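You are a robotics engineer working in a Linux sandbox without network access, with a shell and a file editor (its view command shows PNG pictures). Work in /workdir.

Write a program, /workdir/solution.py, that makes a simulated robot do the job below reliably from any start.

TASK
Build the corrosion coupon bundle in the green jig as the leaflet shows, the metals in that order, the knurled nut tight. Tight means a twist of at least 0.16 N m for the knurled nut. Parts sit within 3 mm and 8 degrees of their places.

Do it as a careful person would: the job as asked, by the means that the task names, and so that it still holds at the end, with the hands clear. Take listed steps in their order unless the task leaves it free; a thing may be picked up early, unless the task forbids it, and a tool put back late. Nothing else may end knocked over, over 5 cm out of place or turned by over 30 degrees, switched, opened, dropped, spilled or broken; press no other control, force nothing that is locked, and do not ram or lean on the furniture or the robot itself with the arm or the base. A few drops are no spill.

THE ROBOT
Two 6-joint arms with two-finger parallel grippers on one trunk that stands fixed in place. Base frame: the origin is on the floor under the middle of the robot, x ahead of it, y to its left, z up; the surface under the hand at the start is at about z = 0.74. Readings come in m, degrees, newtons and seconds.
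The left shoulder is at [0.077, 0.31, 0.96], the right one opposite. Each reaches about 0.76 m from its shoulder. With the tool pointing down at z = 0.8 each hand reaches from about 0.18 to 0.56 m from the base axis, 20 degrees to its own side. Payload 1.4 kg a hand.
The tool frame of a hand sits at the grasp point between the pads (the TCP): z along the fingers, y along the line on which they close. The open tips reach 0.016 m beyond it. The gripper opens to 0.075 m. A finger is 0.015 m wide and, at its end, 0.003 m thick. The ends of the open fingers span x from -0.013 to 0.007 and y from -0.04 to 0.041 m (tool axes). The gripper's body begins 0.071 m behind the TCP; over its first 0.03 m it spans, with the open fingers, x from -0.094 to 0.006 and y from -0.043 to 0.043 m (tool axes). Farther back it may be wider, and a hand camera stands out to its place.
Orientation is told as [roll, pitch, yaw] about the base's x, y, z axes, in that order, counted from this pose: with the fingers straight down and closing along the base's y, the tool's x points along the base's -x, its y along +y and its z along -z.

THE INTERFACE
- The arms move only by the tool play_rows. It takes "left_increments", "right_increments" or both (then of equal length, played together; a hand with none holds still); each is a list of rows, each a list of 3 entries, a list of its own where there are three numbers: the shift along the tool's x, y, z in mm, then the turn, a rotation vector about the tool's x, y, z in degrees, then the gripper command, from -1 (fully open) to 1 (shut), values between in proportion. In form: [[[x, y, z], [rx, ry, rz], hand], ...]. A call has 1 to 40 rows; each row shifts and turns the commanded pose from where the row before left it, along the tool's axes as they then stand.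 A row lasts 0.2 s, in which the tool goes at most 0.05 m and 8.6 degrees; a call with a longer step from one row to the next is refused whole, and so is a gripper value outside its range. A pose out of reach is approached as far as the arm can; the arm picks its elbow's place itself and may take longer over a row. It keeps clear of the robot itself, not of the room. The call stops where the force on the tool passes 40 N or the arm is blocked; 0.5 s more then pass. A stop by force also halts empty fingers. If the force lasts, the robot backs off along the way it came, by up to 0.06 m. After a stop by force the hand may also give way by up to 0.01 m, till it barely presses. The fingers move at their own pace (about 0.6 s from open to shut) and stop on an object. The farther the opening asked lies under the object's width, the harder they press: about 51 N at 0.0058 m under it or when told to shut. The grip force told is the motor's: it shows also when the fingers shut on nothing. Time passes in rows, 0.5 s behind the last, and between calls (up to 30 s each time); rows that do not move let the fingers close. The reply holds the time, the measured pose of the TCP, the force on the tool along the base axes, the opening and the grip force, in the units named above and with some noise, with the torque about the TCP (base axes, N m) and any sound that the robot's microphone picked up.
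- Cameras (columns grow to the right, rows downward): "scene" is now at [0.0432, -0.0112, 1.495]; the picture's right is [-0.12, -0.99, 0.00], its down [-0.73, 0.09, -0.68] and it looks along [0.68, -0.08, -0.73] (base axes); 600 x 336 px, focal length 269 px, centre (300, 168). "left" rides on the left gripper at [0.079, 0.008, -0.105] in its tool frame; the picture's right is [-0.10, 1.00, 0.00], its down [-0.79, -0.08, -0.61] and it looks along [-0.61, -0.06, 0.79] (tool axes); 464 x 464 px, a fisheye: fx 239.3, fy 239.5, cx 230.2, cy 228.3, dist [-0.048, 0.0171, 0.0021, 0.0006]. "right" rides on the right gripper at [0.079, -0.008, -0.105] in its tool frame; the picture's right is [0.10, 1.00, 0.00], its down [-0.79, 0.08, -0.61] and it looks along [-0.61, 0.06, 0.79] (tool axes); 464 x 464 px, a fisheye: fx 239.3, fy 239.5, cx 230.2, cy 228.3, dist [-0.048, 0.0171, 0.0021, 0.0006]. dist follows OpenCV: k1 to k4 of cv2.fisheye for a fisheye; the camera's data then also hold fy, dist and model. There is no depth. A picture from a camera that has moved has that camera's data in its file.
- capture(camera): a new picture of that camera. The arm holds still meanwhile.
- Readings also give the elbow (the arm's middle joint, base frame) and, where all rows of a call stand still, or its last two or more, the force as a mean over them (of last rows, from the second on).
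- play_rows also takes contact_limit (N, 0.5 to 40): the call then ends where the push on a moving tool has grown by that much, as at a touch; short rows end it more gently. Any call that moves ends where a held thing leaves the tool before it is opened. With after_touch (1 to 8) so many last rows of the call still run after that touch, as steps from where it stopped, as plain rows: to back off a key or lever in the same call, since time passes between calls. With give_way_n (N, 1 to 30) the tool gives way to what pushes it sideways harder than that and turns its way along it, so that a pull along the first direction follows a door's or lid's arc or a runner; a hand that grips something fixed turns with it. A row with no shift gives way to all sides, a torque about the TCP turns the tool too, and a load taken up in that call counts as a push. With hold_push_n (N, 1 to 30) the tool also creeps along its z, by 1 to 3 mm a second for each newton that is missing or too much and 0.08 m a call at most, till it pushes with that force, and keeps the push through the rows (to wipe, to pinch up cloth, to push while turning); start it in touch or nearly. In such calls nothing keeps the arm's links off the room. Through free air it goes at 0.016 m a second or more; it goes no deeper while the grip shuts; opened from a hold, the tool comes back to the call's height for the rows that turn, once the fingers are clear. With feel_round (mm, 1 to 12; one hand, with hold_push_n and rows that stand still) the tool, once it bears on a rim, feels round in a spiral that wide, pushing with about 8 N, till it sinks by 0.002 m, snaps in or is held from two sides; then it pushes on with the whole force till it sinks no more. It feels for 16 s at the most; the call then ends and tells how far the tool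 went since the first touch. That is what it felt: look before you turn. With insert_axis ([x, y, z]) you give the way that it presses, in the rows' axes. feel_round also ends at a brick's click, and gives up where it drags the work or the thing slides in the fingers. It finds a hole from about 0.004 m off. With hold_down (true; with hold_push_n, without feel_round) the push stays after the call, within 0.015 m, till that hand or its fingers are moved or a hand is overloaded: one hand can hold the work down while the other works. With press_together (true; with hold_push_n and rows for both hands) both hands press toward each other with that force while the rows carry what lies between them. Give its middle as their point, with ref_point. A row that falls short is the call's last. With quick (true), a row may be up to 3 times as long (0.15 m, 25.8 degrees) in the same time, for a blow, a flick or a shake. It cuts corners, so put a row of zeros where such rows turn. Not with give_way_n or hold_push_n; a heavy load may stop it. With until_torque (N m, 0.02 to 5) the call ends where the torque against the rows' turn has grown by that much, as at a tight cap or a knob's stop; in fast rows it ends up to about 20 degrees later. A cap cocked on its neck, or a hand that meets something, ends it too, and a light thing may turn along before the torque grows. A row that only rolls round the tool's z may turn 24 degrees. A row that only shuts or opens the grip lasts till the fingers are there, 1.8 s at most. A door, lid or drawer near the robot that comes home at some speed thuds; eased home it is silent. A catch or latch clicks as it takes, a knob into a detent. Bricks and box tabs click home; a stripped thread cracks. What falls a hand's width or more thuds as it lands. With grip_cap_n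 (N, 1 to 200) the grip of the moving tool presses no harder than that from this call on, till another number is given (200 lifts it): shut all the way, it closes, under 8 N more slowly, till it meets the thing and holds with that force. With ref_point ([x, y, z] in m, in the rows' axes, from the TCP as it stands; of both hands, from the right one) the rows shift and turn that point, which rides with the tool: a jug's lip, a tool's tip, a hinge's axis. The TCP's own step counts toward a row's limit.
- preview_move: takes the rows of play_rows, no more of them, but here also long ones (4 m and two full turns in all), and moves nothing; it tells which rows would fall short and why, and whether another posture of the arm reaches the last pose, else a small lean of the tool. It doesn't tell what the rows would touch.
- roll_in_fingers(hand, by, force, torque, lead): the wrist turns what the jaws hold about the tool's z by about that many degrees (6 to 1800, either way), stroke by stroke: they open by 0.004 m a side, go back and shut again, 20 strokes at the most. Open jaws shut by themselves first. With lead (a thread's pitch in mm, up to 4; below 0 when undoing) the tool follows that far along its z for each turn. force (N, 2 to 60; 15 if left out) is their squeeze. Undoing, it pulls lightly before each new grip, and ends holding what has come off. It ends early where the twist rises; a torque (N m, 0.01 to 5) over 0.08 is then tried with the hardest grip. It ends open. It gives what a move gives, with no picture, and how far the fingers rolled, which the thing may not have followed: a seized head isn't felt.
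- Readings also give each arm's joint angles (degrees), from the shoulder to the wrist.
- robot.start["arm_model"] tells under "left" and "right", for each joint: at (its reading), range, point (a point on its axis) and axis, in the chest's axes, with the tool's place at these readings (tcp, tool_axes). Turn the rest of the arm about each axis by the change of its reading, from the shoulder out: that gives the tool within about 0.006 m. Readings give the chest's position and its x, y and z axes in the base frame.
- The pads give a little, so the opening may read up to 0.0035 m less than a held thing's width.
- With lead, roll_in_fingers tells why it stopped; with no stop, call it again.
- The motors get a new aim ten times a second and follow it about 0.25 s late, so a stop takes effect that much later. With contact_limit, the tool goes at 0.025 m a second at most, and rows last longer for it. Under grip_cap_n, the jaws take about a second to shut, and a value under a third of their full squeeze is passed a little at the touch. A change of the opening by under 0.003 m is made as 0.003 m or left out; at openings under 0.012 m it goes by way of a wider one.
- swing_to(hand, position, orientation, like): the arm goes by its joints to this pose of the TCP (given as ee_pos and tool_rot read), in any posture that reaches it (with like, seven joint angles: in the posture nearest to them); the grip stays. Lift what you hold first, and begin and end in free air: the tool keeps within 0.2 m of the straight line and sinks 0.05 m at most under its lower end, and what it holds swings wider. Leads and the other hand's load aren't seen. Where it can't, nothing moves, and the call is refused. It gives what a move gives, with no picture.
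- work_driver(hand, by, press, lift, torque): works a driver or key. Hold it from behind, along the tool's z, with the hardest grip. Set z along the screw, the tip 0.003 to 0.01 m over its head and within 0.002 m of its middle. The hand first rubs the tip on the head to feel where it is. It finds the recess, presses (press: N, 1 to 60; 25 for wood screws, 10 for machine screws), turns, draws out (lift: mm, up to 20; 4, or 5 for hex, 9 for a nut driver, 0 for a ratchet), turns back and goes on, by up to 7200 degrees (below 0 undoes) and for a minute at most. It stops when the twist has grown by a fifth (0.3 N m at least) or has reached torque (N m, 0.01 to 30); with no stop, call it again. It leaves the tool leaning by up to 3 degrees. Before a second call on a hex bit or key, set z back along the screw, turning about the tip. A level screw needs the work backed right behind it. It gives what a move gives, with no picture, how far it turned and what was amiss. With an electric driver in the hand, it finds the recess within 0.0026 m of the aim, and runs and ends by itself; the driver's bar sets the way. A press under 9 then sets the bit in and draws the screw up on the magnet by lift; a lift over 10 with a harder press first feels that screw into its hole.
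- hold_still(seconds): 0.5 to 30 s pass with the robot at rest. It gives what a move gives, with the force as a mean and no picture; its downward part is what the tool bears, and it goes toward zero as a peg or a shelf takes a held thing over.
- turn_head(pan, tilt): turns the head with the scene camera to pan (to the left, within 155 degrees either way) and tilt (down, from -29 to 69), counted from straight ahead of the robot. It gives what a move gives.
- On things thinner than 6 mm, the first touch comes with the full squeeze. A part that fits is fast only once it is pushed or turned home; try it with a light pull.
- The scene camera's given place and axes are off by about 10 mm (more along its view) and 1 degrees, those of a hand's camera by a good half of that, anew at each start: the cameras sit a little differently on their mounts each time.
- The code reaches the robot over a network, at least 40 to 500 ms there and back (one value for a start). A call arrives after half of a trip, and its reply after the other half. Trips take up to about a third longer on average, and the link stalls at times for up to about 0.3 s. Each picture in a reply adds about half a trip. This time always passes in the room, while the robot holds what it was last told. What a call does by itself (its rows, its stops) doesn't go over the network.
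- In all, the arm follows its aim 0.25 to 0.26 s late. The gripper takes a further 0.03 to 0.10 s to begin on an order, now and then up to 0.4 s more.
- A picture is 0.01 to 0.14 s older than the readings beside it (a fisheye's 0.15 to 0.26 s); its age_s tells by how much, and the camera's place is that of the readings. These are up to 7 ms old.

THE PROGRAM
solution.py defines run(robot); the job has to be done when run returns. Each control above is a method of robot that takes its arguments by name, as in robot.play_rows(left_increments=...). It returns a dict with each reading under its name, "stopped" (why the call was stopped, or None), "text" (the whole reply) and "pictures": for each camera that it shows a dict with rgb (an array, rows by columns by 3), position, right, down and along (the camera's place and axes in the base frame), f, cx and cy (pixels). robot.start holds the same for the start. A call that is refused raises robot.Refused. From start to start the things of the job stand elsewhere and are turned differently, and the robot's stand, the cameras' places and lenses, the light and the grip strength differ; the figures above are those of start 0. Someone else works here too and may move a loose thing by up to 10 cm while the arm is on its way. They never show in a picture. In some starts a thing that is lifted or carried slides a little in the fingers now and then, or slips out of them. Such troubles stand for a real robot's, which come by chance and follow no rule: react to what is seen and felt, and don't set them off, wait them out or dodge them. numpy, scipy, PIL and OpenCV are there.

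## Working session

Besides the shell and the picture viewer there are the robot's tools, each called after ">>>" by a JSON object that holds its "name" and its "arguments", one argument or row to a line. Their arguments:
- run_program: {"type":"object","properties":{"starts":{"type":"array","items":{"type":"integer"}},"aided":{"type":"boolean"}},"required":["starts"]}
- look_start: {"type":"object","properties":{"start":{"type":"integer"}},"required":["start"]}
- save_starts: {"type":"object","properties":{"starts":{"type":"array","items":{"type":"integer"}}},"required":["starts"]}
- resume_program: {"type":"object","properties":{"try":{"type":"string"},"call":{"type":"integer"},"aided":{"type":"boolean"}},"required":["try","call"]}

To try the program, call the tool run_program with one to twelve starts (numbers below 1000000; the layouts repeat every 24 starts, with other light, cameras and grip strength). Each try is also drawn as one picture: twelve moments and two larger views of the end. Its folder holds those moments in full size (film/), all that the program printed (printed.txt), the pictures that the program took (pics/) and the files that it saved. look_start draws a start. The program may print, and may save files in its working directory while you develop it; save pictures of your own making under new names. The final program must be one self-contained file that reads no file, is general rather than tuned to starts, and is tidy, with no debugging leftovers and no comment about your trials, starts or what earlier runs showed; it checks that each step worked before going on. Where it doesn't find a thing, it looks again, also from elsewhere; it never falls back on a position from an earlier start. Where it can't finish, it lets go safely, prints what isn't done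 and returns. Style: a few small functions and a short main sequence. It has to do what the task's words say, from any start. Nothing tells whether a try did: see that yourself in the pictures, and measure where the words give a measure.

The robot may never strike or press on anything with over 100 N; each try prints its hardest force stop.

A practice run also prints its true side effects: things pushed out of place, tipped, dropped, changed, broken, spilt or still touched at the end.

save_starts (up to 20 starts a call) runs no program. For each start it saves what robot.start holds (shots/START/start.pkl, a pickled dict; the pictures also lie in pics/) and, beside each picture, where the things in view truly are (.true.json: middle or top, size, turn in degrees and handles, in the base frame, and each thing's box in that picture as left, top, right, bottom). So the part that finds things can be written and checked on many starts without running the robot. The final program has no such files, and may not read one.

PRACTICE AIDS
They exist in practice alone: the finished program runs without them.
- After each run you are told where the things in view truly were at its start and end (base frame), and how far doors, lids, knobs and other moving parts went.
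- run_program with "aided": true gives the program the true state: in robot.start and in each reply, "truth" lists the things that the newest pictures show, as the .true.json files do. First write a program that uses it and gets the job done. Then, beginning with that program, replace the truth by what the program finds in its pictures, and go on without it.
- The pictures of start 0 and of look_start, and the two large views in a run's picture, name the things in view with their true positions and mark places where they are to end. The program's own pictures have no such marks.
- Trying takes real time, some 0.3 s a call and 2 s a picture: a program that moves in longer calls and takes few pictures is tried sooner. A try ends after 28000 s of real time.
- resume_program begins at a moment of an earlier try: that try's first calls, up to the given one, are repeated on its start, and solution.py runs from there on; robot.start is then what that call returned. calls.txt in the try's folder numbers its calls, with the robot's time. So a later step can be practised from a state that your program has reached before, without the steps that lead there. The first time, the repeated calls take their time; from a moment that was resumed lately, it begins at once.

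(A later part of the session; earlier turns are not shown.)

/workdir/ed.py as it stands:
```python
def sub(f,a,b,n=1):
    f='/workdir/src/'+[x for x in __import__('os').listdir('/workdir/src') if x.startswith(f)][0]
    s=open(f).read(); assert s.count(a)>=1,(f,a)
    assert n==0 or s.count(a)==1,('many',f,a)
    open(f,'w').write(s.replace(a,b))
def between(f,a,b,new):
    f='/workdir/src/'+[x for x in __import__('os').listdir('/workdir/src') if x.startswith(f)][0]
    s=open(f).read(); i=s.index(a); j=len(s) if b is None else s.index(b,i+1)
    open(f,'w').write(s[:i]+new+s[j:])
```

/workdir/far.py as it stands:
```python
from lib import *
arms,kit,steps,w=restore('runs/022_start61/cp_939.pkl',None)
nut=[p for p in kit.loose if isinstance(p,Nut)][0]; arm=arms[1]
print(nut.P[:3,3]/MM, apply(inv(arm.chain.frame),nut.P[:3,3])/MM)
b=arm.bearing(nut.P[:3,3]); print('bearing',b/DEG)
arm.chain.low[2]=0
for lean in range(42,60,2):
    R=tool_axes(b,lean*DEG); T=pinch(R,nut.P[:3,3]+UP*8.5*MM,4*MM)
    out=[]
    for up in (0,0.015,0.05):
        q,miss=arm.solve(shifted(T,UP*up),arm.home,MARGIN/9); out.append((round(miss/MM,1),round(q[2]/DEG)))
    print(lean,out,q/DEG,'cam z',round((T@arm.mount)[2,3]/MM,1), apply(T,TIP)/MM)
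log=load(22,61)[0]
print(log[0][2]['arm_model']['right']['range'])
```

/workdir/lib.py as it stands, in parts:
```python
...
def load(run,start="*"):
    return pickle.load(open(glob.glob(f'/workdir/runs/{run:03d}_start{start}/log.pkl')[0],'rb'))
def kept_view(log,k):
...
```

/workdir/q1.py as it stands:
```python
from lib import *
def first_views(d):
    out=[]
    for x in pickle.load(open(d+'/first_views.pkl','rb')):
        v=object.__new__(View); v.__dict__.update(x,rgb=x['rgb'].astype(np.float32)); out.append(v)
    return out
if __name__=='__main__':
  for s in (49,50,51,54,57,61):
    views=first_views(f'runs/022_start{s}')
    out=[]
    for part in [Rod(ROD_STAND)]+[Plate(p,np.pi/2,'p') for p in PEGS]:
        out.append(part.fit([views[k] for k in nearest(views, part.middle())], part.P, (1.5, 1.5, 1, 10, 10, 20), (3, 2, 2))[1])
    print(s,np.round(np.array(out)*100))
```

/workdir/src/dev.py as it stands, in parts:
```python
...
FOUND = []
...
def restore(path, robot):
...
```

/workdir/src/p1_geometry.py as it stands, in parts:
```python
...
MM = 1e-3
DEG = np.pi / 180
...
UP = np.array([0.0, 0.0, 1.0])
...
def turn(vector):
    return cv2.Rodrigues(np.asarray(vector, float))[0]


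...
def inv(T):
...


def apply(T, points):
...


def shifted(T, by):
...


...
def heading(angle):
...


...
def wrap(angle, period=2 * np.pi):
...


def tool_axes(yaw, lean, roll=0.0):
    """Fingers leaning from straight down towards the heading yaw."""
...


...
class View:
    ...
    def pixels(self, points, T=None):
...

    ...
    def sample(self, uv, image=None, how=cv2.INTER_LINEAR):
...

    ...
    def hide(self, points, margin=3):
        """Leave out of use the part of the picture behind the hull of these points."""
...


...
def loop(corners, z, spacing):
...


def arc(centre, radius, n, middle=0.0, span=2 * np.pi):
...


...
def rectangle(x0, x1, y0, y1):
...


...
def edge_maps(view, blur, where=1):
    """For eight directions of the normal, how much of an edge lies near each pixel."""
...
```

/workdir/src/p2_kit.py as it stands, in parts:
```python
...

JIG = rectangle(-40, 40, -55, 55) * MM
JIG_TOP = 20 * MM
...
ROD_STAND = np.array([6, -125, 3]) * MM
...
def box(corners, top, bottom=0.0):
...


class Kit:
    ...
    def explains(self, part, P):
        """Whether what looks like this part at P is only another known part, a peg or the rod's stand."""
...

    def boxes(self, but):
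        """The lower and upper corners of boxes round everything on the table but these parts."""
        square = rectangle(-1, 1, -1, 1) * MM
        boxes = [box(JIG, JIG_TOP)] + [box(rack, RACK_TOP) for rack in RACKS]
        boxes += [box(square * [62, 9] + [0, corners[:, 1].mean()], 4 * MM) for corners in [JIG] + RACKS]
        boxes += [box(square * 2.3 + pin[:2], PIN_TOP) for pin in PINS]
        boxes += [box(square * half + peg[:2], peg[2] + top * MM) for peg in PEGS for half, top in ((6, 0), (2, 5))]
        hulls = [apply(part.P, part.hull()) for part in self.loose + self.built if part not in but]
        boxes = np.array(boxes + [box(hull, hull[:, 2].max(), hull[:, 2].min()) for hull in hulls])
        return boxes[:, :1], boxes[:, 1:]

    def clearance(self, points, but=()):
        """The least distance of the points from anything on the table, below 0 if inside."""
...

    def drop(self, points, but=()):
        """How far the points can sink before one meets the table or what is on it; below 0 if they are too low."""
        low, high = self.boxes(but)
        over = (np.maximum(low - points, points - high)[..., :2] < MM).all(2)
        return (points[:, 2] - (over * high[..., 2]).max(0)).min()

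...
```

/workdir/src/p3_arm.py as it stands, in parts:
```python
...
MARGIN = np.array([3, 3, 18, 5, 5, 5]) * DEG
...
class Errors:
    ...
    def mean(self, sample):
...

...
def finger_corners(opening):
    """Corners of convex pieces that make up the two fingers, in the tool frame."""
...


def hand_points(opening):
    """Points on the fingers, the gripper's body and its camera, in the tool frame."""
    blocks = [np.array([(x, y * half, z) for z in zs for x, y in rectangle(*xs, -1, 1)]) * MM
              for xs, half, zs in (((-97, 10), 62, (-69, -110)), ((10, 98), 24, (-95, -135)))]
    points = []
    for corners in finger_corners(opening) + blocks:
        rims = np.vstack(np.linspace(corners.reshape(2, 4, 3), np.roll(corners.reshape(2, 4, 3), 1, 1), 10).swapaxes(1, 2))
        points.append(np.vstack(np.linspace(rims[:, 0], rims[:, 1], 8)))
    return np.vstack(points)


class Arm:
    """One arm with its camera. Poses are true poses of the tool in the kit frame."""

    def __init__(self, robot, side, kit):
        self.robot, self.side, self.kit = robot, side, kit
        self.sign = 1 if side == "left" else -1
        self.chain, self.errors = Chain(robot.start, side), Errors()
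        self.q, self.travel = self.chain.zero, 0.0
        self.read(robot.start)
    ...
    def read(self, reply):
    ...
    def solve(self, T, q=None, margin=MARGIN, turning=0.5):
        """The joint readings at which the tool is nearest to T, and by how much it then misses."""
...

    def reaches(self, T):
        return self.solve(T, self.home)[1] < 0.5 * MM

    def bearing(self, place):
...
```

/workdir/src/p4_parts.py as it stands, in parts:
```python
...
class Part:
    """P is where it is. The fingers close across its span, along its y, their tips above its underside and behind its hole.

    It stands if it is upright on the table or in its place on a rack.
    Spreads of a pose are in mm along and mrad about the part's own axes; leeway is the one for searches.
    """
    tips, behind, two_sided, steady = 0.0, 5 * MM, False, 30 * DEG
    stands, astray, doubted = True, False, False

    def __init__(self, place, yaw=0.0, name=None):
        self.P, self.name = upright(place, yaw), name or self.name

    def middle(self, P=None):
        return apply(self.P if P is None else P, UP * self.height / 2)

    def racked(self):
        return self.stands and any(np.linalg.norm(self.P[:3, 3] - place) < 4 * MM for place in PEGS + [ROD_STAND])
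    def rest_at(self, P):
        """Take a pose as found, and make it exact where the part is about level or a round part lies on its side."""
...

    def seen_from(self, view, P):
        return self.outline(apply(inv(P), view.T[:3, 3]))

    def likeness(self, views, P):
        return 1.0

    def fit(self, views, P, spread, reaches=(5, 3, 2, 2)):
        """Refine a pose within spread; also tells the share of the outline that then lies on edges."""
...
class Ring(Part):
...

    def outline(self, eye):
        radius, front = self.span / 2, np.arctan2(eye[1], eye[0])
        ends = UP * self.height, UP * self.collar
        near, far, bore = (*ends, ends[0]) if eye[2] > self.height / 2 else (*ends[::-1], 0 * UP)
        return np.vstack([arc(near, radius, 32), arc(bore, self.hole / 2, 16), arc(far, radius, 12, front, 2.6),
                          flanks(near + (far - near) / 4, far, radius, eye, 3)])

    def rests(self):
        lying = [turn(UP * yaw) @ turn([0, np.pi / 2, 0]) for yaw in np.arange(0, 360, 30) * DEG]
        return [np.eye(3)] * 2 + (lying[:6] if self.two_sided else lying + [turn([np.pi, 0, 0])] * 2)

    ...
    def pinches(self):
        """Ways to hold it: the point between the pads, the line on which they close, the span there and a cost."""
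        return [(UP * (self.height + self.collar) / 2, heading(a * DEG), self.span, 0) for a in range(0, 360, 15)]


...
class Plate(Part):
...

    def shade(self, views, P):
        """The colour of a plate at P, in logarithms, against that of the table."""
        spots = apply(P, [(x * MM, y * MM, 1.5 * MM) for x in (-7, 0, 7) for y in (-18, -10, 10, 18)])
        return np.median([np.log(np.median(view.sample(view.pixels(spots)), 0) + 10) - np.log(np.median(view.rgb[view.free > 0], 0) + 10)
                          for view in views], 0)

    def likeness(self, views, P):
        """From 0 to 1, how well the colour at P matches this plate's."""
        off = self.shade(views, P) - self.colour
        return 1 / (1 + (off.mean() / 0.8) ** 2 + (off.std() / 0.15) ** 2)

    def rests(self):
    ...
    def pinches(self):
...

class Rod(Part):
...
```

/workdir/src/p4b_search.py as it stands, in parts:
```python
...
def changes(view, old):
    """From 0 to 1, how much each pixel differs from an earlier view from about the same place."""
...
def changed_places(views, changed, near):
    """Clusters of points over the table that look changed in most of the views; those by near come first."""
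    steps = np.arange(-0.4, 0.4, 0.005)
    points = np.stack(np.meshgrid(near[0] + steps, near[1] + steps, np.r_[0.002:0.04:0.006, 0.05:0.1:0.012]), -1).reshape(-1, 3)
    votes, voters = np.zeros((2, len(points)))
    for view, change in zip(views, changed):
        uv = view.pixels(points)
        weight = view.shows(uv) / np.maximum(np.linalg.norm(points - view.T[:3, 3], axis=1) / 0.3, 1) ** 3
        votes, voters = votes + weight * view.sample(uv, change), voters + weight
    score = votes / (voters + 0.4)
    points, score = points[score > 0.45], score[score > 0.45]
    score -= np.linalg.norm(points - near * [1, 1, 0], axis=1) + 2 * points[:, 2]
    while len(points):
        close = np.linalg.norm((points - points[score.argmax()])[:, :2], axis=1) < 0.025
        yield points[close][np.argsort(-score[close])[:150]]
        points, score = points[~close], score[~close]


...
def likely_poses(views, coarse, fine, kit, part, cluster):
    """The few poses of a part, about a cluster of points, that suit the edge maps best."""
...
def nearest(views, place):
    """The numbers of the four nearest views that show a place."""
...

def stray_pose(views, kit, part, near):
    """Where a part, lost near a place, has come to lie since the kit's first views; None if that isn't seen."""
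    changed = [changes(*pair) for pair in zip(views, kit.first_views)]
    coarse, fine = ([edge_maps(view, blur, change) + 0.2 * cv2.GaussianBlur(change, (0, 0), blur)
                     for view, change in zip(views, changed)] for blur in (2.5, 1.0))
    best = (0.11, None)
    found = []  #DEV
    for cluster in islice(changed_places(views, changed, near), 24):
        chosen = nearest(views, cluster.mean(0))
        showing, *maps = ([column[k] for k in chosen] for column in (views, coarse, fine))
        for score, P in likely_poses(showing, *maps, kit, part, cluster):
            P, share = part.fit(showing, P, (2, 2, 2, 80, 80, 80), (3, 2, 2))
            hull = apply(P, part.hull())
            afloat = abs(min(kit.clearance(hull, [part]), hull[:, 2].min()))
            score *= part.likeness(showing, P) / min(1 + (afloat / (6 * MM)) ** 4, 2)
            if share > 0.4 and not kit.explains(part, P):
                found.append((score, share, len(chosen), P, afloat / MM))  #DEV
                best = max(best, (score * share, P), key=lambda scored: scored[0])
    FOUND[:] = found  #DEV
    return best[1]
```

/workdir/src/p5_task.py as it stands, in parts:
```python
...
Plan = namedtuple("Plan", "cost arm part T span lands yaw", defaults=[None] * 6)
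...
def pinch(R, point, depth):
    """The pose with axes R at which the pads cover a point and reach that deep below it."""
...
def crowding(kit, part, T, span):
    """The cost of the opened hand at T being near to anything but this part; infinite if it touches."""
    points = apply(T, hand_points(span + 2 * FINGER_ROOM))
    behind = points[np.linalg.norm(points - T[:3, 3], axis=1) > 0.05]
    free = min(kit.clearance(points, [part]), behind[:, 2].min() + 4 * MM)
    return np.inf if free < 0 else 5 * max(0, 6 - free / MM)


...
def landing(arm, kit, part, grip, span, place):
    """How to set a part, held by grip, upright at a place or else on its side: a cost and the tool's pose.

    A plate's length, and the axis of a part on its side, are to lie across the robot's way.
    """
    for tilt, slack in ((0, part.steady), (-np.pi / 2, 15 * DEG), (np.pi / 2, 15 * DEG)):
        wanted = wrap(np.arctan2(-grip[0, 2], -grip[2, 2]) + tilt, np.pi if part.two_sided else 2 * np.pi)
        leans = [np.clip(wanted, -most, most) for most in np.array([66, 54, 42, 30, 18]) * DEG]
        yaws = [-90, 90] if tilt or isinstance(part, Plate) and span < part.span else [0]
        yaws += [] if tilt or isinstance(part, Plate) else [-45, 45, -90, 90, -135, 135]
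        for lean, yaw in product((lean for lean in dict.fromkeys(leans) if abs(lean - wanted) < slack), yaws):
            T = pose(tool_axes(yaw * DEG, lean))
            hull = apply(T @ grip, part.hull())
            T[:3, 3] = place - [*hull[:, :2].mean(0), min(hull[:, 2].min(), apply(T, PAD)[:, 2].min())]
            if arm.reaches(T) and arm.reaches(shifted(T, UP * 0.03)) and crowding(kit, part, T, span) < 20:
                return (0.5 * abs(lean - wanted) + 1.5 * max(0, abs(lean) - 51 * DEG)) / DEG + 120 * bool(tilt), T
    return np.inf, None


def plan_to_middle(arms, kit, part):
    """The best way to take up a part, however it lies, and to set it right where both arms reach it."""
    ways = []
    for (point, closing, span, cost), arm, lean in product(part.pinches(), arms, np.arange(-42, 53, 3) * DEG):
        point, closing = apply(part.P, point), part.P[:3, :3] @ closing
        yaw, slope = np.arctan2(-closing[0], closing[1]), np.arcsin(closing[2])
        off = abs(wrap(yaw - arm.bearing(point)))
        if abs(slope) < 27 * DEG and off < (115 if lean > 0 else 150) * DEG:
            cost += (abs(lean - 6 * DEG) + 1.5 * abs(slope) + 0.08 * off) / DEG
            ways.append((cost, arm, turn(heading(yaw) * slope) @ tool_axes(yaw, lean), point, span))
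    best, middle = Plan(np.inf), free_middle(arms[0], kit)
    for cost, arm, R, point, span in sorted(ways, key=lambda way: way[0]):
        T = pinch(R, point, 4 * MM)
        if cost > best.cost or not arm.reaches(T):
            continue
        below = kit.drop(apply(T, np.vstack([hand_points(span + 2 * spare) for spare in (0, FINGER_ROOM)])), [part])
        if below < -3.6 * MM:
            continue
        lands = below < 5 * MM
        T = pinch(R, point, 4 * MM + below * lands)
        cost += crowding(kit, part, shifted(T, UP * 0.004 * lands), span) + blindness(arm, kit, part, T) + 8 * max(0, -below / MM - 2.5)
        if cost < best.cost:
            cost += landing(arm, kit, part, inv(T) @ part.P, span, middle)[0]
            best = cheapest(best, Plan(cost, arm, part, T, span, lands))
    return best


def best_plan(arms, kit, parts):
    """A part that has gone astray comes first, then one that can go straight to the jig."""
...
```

View /workdir/v/a.png

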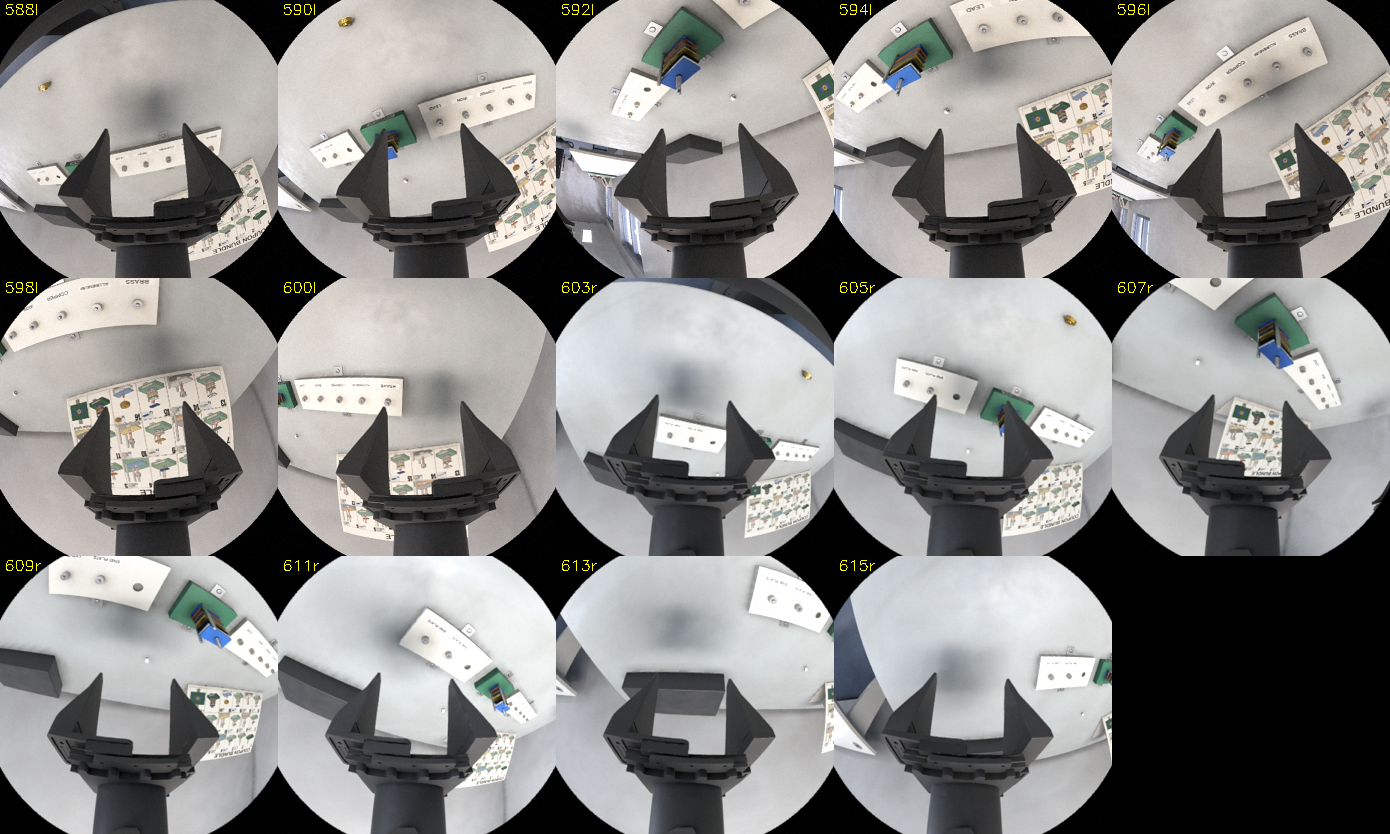

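```bash
cd /workdir && export OMP_NUM_THREADS=1 && cp -r src src_v4 && python - <<'E'
from ed import *
# camera housing
between('p3','def hand_points','class Arm','''def hand_points(opening):
    """Points on the fingers, the gripper's body and its camera, in the tool frame."""
    body = np.array([(x, y, z) for z in (-69, -110) for x, y in rectangle(-97, 10, -62, 62)]) * MM
    camera = np.array([(x, y, z) for y in (-24, 24) for x, z in ((10, -95), (88, -97), (107, -122), (88, -137))]) * MM
    points = []
    for corners in finger_corners(opening) + [body, camera]:
        rims = np.vstack(np.linspace(corners.reshape(2, 4, 3), np.roll(corners.reshape(2, 4, 3), 1, 1), 10).swapaxes(1, 2))
        points.append(np.vstack(np.linspace(rims[:, 0], rims[:, 1], 8)))
    return np.vstack(points)


''')
sub('p3','''    def reaches(self, T):
        return self.solve(T, self.home)[1] < 0.5 * MM
''','''    def reaches(self, T, margin=MARGIN):
        from_trunk = np.linalg.norm(apply(inv(self.chain.frame), T[:3, 3])[:2])
        return from_trunk > 0.215 and self.solve(T, self.home, margin)[1] < 0.5 * MM
''')
# solid stack, mask
sub('p2','''        hulls = [apply(part.P, part.hull()) for part in self.loose + self.built if part not in but]
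        boxes = np.array(boxes + [box(hull, hull[:, 2].max(), hull[:, 2].min()) for hull in hulls])
        return boxes[:, :1], boxes[:, 1:]
''','''        for part in self.loose + self.built:
            if part not in but:
                hull = apply(part.P, part.hull())
                boxes.append(box(hull, hull[:, 2].max(), hull[:, 2].min() * (part in self.loose)))
        return np.array(boxes)[:, :1], np.array(boxes)[:, 1:]
''')
sub('p2','''    def outline(self, eye):
        edges = [loop(JIG''','''    def mask(self, view, part):
        """Leave out of use what stands higher than a part and may hide it."""
        middle = part.middle()
        for (low,), (high,) in zip(*self.boxes([part])):
            low, high = np.maximum(low, middle - [0.07, 0.07, -0.004]), np.minimum(high, middle + 0.07)
            if (low < high).all():
                view.hide(np.array(list(product(*zip(low, high)))), 1)

    def outline(self, eye):
        edges = [loop(JIG''')
E
cat > ev.py <<'E'
# replays the searches of a run offline:  ev.py run [start...]
from q1 import *
import re,sys,time
def events(run,s):
    d=f'runs/{run:03d}_start{s}'; out=[]; cp=None; plan=None; near=None
    for l in open(d+'/notes.txt'):
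        m=re.match(r'\[(\d+)\] (\w+)',l)
        if not m: continue
        n,k=int(m[1]),m[2]
        vec=lambda: np.array([float(x) for x in re.findall(r'\[([-\d. e]+)\]',l[m.end():])[0].split()])*MM
        if k=='CHECKPOINT': cp,plan=n,None
        if k in('PLAN','FERRY'):
            if plan is None: plan=vec()
            near=vec()
        if k in('INJECT','LOST'): near=vec()
        if k=='STILL': out.append((run,s,n,cp,plan,near))
    return out
_L={}
def setup(e):
    run,s,n,cp,plan,near=e; d=f'runs/{run:03d}_start{s}'
    if (run,s) not in _L: _L.clear(); _L[run,s]=load(run,s)
    log,kept=_L[run,s]
    arms,kit,steps,w=restore(f'{d}/cp_{cp}.pkl',None); kit.first_views=first_views(d)
    part=min(kit.loose,key=lambda p:np.linalg.norm(p.P[:3,3]-plan)); kit.loose.remove(part)
    ks=[k for k in kept if k['n']<=n][-14:]
    views=[kept_view(log,k) for k in ks]
    rod=[t for l in log for t in l[2].get('truth') or [] if t['name']=='tie rod'][0]
    jig=np.array([0.505,round((rod['centre'][1]+0.125)/0.05)*0.05,0.74])
    truth={tuple(t['centre']):t for k in ks for t in log[k['n']][2].get('truth') or [] if t['name']==part.name}
    truth=[(np.array(c)-jig,t.get('tilt')) for c,t in truth.items()]
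    known=[p.middle() for p in kit.loose+kit.built]
    truth=[t for t in truth if all(np.linalg.norm(t[0]-k)>0.005 for k in known)]
    return arms,kit,part,views,near,truth
def one(e):
    arms,kit,part,views,near,truth=setup(e); t=time.time()
    P=stray_pose(views,kit,part,near); t=time.time()-t
    f=sorted(FOUND,key=lambda f:-f[0]*f[1]); s='%d/%d %s'%(e[1],e[2],part.name[:6])
    if P is None: return s+' NONE true '+str([(np.round(a/MM),b) for a,b in truth])
    lay_down(kit,part,P); mid=part.middle()
    other=[g for g in f if np.linalg.norm(part.middle(g[3])-mid)>0.012][:1]
    s+=' %.2f next %s at %s t%.0f'%(f[0][0]*f[0][1],['%.2f %s'%(g[0]*g[1],np.round(part.middle(g[3])/MM)) for g in other],np.round(mid/MM),np.degrees(np.arccos(part.P[2,2])))
    if truth: tr=min(truth,key=lambda t:np.linalg.norm(t[0]-mid)); s+=' err %s t%s'%(np.round((mid-tr[0])/MM,1),tr[1])
    s+=' %.0fs | '%t
    import tp; tp.KIT[0]=kit; kit.loose.append(part); t=time.time()
    try: plan=tp.best_plan(arms,kit,[part]) if False else best_plan(arms,kit,[part])
    except Trouble: plan=Plan(np.inf)
    if plan.cost==np.inf: return s+'NO PLAN'
    T=plan.T
    return s+'%s %s c%.0f lean %.0f yaw %.0f span %.0f %.0fs'%('ferry' if plan.yaw is None else 'direct',plan.arm.side[0],plan.cost,np.degrees(np.arctan2(-T[2,0],-T[2,2])),np.degrees(np.arctan2(-T[0,1],T[1,1])),plan.span/MM,time.time()-t)
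if __name__=='__main__':
    from multiprocessing import Pool
    cv2.setNumThreads(1)
    run=int(sys.argv[1]); E=[]
    for a in sys.argv[2:]:
        s,*ns=a.split(':'); E+=[e for e in events(run,int(s)) if not ns or str(e[2]) in ns[0].split(',')]
    with Pool(2) as p:
        for r in p.imap(one,E): print(r,flush=True)
E
sed -i "s/    import tp; tp.KIT\[0\]=kit; kit.loose.append(part); t=time.time()/    kit.loose.append(part); t=time.time()/; s/plan=tp.best_plan(arms,kit,\[part\]) if False else best_plan/plan=best_plan/" ev.py
python - <<'E'
from ed import *
between('p4b','def stray_pose',None,'''def stray_pose(views, kit, part, near):
    """Where a part, lost near a place, has come to lie since the kit's first views; None if that isn't seen."""
    changed = [changes(*pair) for pair in zip(views, kit.first_views)]
    coarse, fine = ([edge_maps(view, blur, change) + 0.2 * cv2.GaussianBlur(change, (0, 0), blur)
                     for view, change in zip(views, changed)] for blur in (2.5, 1.0))
    best = (0.11, None)
    found = []  #DEV
    for cluster in islice(changed_places(views, changed, near), 60):
        chosen = nearest(views, cluster.mean(0))
        showing, *maps = ([column[k] for k in chosen] for column in (views, coarse, fine))
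        for score, P in likely_poses(showing, *maps, kit, part, cluster):
            P, share = part.fit(showing, P, (2, 2, 2, 80, 80, 80), (3, 2, 2))
            afloat = kit.leeway(part, P)
            score *= part.likeness(showing, P) / min(1 + (afloat / (6 * MM)) ** 4, 2.5)
            score *= 0.75 ** sum(np.linalg.norm(part.middle(P) - place) < 10 * MM for place in part.missed_at)
            if share > 0.4 and afloat > -3.5 * MM and not kit.explains(part, P):
                found.append((score, share, len(chosen), P, afloat / MM))  #DEV
                best = max(best, (score * share, P), key=lambda scored: scored[0])
        if best[0] > 0.42:
            break
    FOUND[:] = found  #DEV
    return best[1]


def lay_down(kit, part, P):
    """Take a found pose as the part's, raised where it would else be sunk in what bears it."""
    part.rest_at(P)
    if not part.stands:
        part.P = shifted(part.P, UP * np.clip(-kit.afloat(part, part.P), 0, 2.5 * MM))
''')
sub('p4b','kit.leeway(part, P)','kit.afloat(part, P)')
sub('p2','''    def drop(self, points''','''    def afloat(self, part, P):
        """How far a part at P is from the table and all on it; below 0 if it is sunk into something."""
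        hull = apply(P, part.hull())
        return min(self.clearance(hull, [part]), hull[:, 2].min())

    def drop(self, points''')
sub('p4_','''    stands, astray, doubted = True, False, False
''','''    stands, astray, doubted, missed_at = True, False, False, ()
''')
# far reach and axial pinch
sub('p5','product(part.pinches(), arms, np.arange(-42, 53, 3) * DEG)','product(part.pinches(), arms, np.r_[-42:52:3, 53, 55] * DEG)')
sub('p5','''            ways.append((cost, arm, turn(heading(yaw) * slope) @ tool_axes(yaw, lean), point, span))''','''            ways.append((cost, arm, turn(heading(yaw) * slope) @ tool_axes(yaw, lean), point, span, lean > 54 * DEG))''')
sub('p5','''    for cost, arm, R, point, span in sorted(ways, key=lambda way: way[0]):
        T = pinch(R, point, 4 * MM)
        if cost > best.cost or not arm.reaches(T):''','''    for cost, arm, R, point, span, stretched in sorted(ways, key=lambda way: way[0]):
        T = pinch(R, point, 4 * MM)
        if cost > best.cost or not arm.reaches(T, MARGIN / (1 + stretched)):''')
sub('p5','behind[:, 2].min() + 4 * MM)','behind[:, 2].min())')
sub('p4_','''        return [(UP * (self.height + self.collar) / 2, heading(a * DEG), self.span, 0) for a in range(0, 360, 15)]
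''','''        ways = [(UP * (self.height + self.collar) / 2, heading(a * DEG), self.span, 0) for a in range(0, 360, 15)]
        return ways + [(UP * self.height / 2, side * UP, self.height, 0) for side in (-1, 1)]
''')
sub('p5','''    for tilt, slack in ((0, part.steady), (-np.pi / 2, 15 * DEG), (np.pi / 2, 15 * DEG)):
        wanted = wrap(np.arctan2(-grip[0, 2], -grip[2, 2]) + tilt, np.pi if part.two_sided else 2 * np.pi)
        leans = [np.clip(wanted, -most, most) for most in np.array([66, 54, 42, 30, 18]) * DEG]
        yaws = [-90, 90] if tilt or isinstance(part, Plate) and span < part.span else [0]
''','''    endwise = abs(grip[1, 2]) > 0.7
    for tilt, slack in ((0, part.steady), (-np.pi / 2, 15 * DEG), (np.pi / 2, 15 * DEG))[2 * endwise:]:
        wanted = wrap(np.arctan2(-grip[0, 2], -grip[2, 2]) + tilt, np.pi if part.two_sided else 2 * np.pi) * (not endwise)
        leans = [np.clip(wanted, -most, most) for most in np.array([66, 54, 42, 30, 18]) * DEG]
        yaws = [-90, 90] if tilt and not endwise or isinstance(part, Plate) and span < part.span else [0]
''')
E
python far.py >/dev/null; time python ev.py 22 49 50:103,660,870,1015,1104 51 54:83 57:83,507,576,764,1010 61:83,327,453,497,633,852
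```

```text
49/83 tie ro 0.24 next ['0.09 [ -32. -124.   31.]'] at [ -33. -147.   19.] t94 err [-0.5 -0.3  0.5] t94 24s | ferry r c44 lean 42 yaw 21 span 6 16s
49/422 alumin 0.19 next ['0.19 [ 38. 245.  24.]'] at [ 41. 115.  19.] t60 err [  35.1 -178.1   -6.9] t0 57s | ferry l c27 lean 12 yaw 1 span 51 1s
49/485 spacer 0.35 next ['0.19 [29. -1. 26.]'] at [187. -37.   7.] t87 err [ 1.3 -0.1  1.1] t90 17s | ferry r c167 lean 48 yaw 26 span 8 6s
49/528 end pl 0.47 next [] at [  80. -154.    4.] t5 err [ 0.3 -0.1  0.9] t4 7s | ferry r c23 lean 15 yaw 40 span 25 1s
49/615 knurle 0.29 next ['0.28 [-337. -253.   14.]'] at [-337. -228.   15.] t104 err [ -78.1 -258.     2.6] t90 25s | ferry r c49 lean -21 yaw 0 span 26 9s
50/103 end pl 0.38 next ['0.12 [ -7. -82.  18.]'] at [ -3. -78.   2.] t0 err [-0.6 -0.4 -0.5] t180 32s | direct r c144 lean 24 yaw 87 span 51 0s
50/660 copper 0.43 next [] at [ 25. 196.  25.] t17 err [ 0.1 -0.4  1.6] t163 4s | ferry l c29 lean 6 yaw 32 span 25 1s
50/870 iron c 0.51 next ['0.13 [ 20. 133.  15.]'] at [ 36. 157.  16.] t0 err [-0.3  0.6 -0.5] t180 7s | ferry l c14 lean 6 yaw -36 span 51 1s
50/1015 spacer 0.40 next ['0.35 [-24. -74.   8.]'] at [ 228. -297.    4.] t0 err [-1.5 -0.2 -0. ] t0 19s | ferry r c45 lean 51 yaw 4 span 14 16s
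50/1104 end pl 0.49 next [] at [   4. -210.   16.] t0 err [ 0.3  0.6 -0.3] t180 4s | ferry r c16 lean 6 yaw 64 span 51 1s
51/85 tie ro 0.21 next ['0.11 [-329. -158.   47.]'] at [  63. -167.   14.] t104 err [0.2 1.5 1.4] t103 23s | ferry r c136 lean 18 yaw -35 span 6 46s
51/143 tie ro 0.26 next ['0.20 [-155. -290.   50.]'] at [-168.  -61.    5.] t93 err [0.7 0.6 0.5] t93 14s | ferry l c39 lean 42 yaw -90 span 6 16s
51/283 copper 0.43 next [] at [ 13. 206.  16.] t0 err [-0.5  0.1 -0.5] t0 6s | ferry l c20 lean 6 yaw -96 span 51 1s
51/373 spacer 0.37 next ['0.34 [-334.   59.    8.]'] at [-350. -127.    7.] t89 err [-234.4 -124.     0.8] t90 16s | NO PLAN
51/460 lead c 0.45 next ['0.09 [  7. 151.  32.]'] at [72. 32.  4.] t4 err [ 0.4 -0.1  0.7] t176 10s | ferry l c31 lean 18 yaw -26 span 51 1s
51/506 spacer 0.58 next ['0.40 [18.  1. 31.]'] at [-29. -31.  24.] t0 err [-0.3  0.2  0.2] t0 5s | ferry r c29 lean 24 yaw 46 span 14 8s
51/665 iron c 0.36 next ['0.14 [70. 28.  8.]'] at [  4. 177.  28.] t30 err [0.2 0.7 0.2] t29 55s | ferry l c14 lean 6 yaw 6 span 25 0s
51/708 iron c 0.54 next ['0.09 [-85. 101.  13.]'] at [-98. 112.   2.] t0 err [ 0.6  0.5 -0.5] t0 6s | direct l c19 lean 12 yaw 32 span 51 0s
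54/83 tie ro 0.26 next ['0.16 [154.  85.  13.]'] at [166.  94.   5.] t93 err [1.1 0.  0.4] t93 33s | ferry l c45 lean 48 yaw -57 span 6 6s
57/83 tie ro 0.20 next ['0.17 [-205. -118.   60.]'] at [ -35. -149.   18.] t95 err [-0.4  1.2 -0. ] t94 20s | ferry r c43 lean 45 yaw 3 span 6 13s
57/507 spacer 0.50 next [] at [  98. -170.    4.] t0 err [ 0.  -0.3 -0. ] t0 4s | direct r c19 lean 15 yaw -0 span 14 1s
57/576 copper 0.47 next [] at [-77. 174.   2.] t0 err [ 0.1 -0.2 -0.5] t180 6s | direct r c36 lean 6 yaw 135 span 51 1s
57/764 spacer 0.54 next [] at [-109.  208.    4.] t0 err [ 0.5 -0.4 -0. ] t0 4s | direct r c16 lean 6 yaw -30 span 14 1s
57/1010 knurle 0.52 next ['0.14 [22. 19. 35.]'] at [-41. -70.   6.] t0 err [-0.2  0.5  0.5] t0 7s | direct r c20 lean 6 yaw -90 span 26 3s
61/83 tie ro 0.22 next ['0.05 [-183. -123.   50.]'] at [ -47. -105.   17.] t96 err [ 0.7 -0.2  0.1] t96 16s | ferry r c39 lean 45 yaw 18 span 6 10s
61/327 tie ro 0.22 next ['0.14 [-332.  -97.   44.]'] at [-62. -77.   5.] t93 err [-0.2  1.   0.3] t93 15s | ferry r c36 lean 42 yaw 19 span 6 8s
61/453 end pl 0.49 next [] at [   5. -165.   16.] t0 err [ 0.1  0.1 -0.5] t0 4s | ferry r c19 lean 6 yaw 87 span 51 1s
61/497 spacer 0.31 next ['0.27 [-337.  -90.    5.]'] at [-355.   11.   10.] t89 err [-359.8  -67.8    4. ] t90 11s | NO PLAN
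61/633 spacer 0.33 next ['0.32 [-343.    8.   21.]'] at [16. 16. 28.] t71 err [ 11.2 -62.6  21.8] t90 16s | ferry r c178 lean 0 yaw 90 span 8 5s
61/852 iron c 0.43 next [] at [ 15. 203.  16.] t0 err [-0.8  0.4 -0.5] t180 5s | ferry l c18 lean 6 yaw -97 span 51 1s
real	5m27.623s
user	10m29.397s
sys	0m8.052s
```

```bash
cd /workdir && export OMP_NUM_THREADS=1 && python - <<'E'
from ed import *
sub('p4b','''    points = np.stack(np.meshgrid(near[0] + steps, near[1] + steps, np.r_[0.002:0.04:0.006, 0.05:0.1:0.012]), -1).reshape(-1, 3)
''','''    points = np.stack(np.meshgrid(near[0] + steps, near[1] + steps, np.r_[0.002:0.04:0.006, 0.05:0.1:0.012]), -1).reshape(-1, 3)
    points = points[np.abs(points[:, 0]) < TABLE_DEPTH / 2]
''')
sub('p2','''JIG = rectangle''','''TABLE_DEPTH = 0.59
JIG = rectangle''')
sub('p4b','def stray_pose(views, kit, part, near):','def stray_pose(views, kit, part, near, least=0.11):')
sub('p4b','best = (0.11, None)','best = (least, None)')
sub('p4_','''    def likeness(self, views, P):
        return 1.0
''','''    def shade(self, views, P):
        """The colour of the part, if it is at P, in logarithms and against that of the table."""
        spots = apply(P, self.inside())
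        return np.median([np.log(np.median(view.sample(view.pixels(spots)), 0) + 10) - np.log(np.median(view.rgb[view.free > 0], 0) + 10)
                          for view in views], 0)

    def likeness(self, views, P):
        """From 0 to 1, how well the colour at P matches the one that this part had at first."""
        off = self.shade(views, P) - self.colour
        return 1 / (1 + (off.mean() / 0.8) ** 2 + (off.std() / 0.15) ** 2)
''')
between('p4_','''    def shade(self, views, P):
        """The colour of a plate at P''','    def rests(self):\n        slopes','''    def inside(self):
        return [(x * MM, y * MM, 1.5 * MM) for x in (-7, 0, 7) for y in (-18, -10, 10, 18)]

''')
sub('p4_','''    def rests(self):
        lying =''','''    def inside(self):
        return arc(UP * (self.height + self.collar) / 2, (self.span + self.hole) / 4, 12)[:, 0]

    def rests(self):
        lying =''')
sub('p4_','''    def rests(self):
        standing =''','''    def inside(self):
        return np.linspace(UP * 0.005, UP * 0.09, 12)

    def rests(self):
        standing =''')
sub('ev' if 0 else 'p4_','''    def seen_from''','''    def seen_from''')
s=open('ev.py').read()
s=s.replace("    ks=[k for k in kept","    fv=kit.first_views; P0=Rod(ROD_STAND).P if isinstance(part,Rod) else part.P\n    if not hasattr(part,'colour'): part.colour=part.shade([fv[k] for k in nearest(fv,part.middle())],part.P)\n    ks=[k for k in kept")
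open('ev.py','w').write(s)
E
time python ev.py 22 49:83,485,615 50:1015 51:85,143,373,506 54:83 57:83,507,1010 61:83,327,497,633
```

```text
49/83 tie ro 0.24 next ['0.09 [ -32. -124.   31.]'] at [ -33. -147.   19.] t94 err [-0.5 -0.3  0.5] t94 17s | ferry r c44 lean 42 yaw 21 span 6 15s
49/485 spacer 0.31 next ['0.20 [  1. 187.  32.]'] at [187. -37.   7.] t88 err [ 1.2 -0.3  1. ] t90 17s | ferry r c166 lean 48 yaw 25 span 8 5s
49/615 knurle 0.22 next ['0.02 [-21. -48. 102.]'] at [-259.   30.   13.] t91 err [0.3 0.  0.9] t90 26s | ferry l c33 lean 21 yaw -8 span 26 12s
50/1015 spacer 0.40 next ['0.25 [  48. -178.   17.]'] at [ 228. -297.    4.] t0 err [-1.6 -0.4 -0. ] t0 20s | ferry r c45 lean 51 yaw 1 span 14 14s
51/85 tie ro 0.21 next ['0.08 [  51. -181.   29.]'] at [  63. -168.   14.] t103 err [0.4 1.5 0.7] t103 18s | ferry r c136 lean 18 yaw -36 span 6 44s
51/143 tie ro 0.25 next ['0.08 [-198. -153.  111.]'] at [-168.  -61.    5.] t93 err [0.6 0.6 0.5] t93 10s | ferry l c39 lean 42 yaw -90 span 6 15s
51/373 spacer 0.27 next ['0.18 [ 22. 163.  34.]'] at [-116.   -1.    9.] t83 err [0.1 2.  3.1] t90 18s | ferry l c34 lean 24 yaw -26 span 14 15s
51/506 spacer 0.58 next ['0.09 [19.  1. 31.]'] at [-29. -31.  24.] t0 err [-0.2  0.2  0.2] t0 5s | ferry l c25 lean -0 yaw -150 span 14 8s
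54/83 tie ro 0.24 next ['0.15 [159.  74.  16.]'] at [166.  94.   5.] t93 err [1.2 0.  0.3] t93 28s | ferry l c45 lean 48 yaw -57 span 6 6s
57/83 tie ro 0.20 next ['0.05 [-211. -107.   79.]'] at [ -35. -149.   18.] t95 err [-0.4  1.3 -0. ] t94 15s | ferry r c43 lean 45 yaw 3 span 6 15s
57/507 spacer 0.50 next [] at [  98. -170.    4.] t0 err [ 0.1 -0.3 -0. ] t0 4s | direct r c19 lean 15 yaw -0 span 14 1s
57/1010 knurle 0.41 next ['0.06 [-44. -75.  18.]'] at [-41. -70.   6.] t0 err [-0.2  0.5  0.5] t0 28s | direct r c19 lean 6 yaw -90 span 26 3s
61/83 tie ro 0.21 next ['0.03 [-186. -147.   70.]'] at [ -48. -105.   17.] t96 err [ 0.3 -0.1 -0.3] t96 14s | ferry r c39 lean 45 yaw 19 span 6 11s
61/327 tie ro 0.22 next ['0.09 [-55. -87.  21.]'] at [-62. -77.   5.] t93 err [-0.1  1.   0.3] t93 13s | ferry r c36 lean 42 yaw 19 span 6 8s
61/497 spacer 0.29 next ['0.09 [-25. -15.  86.]'] at [ 5. 79.  7.] t86 err [-0.1 -0.1  1.1] t90 10s | NO PLAN
61/633 spacer 0.27 next ['0.25 [ 6. 78.  9.]'] at [-54. -47.   7.] t79 err [1.2 0.6 1.5] t90 16s | ferry r c58 lean 42 yaw 1 span 14 10s
real	3m56.638s
user	7m13.700s
sys	0m10.501s
```

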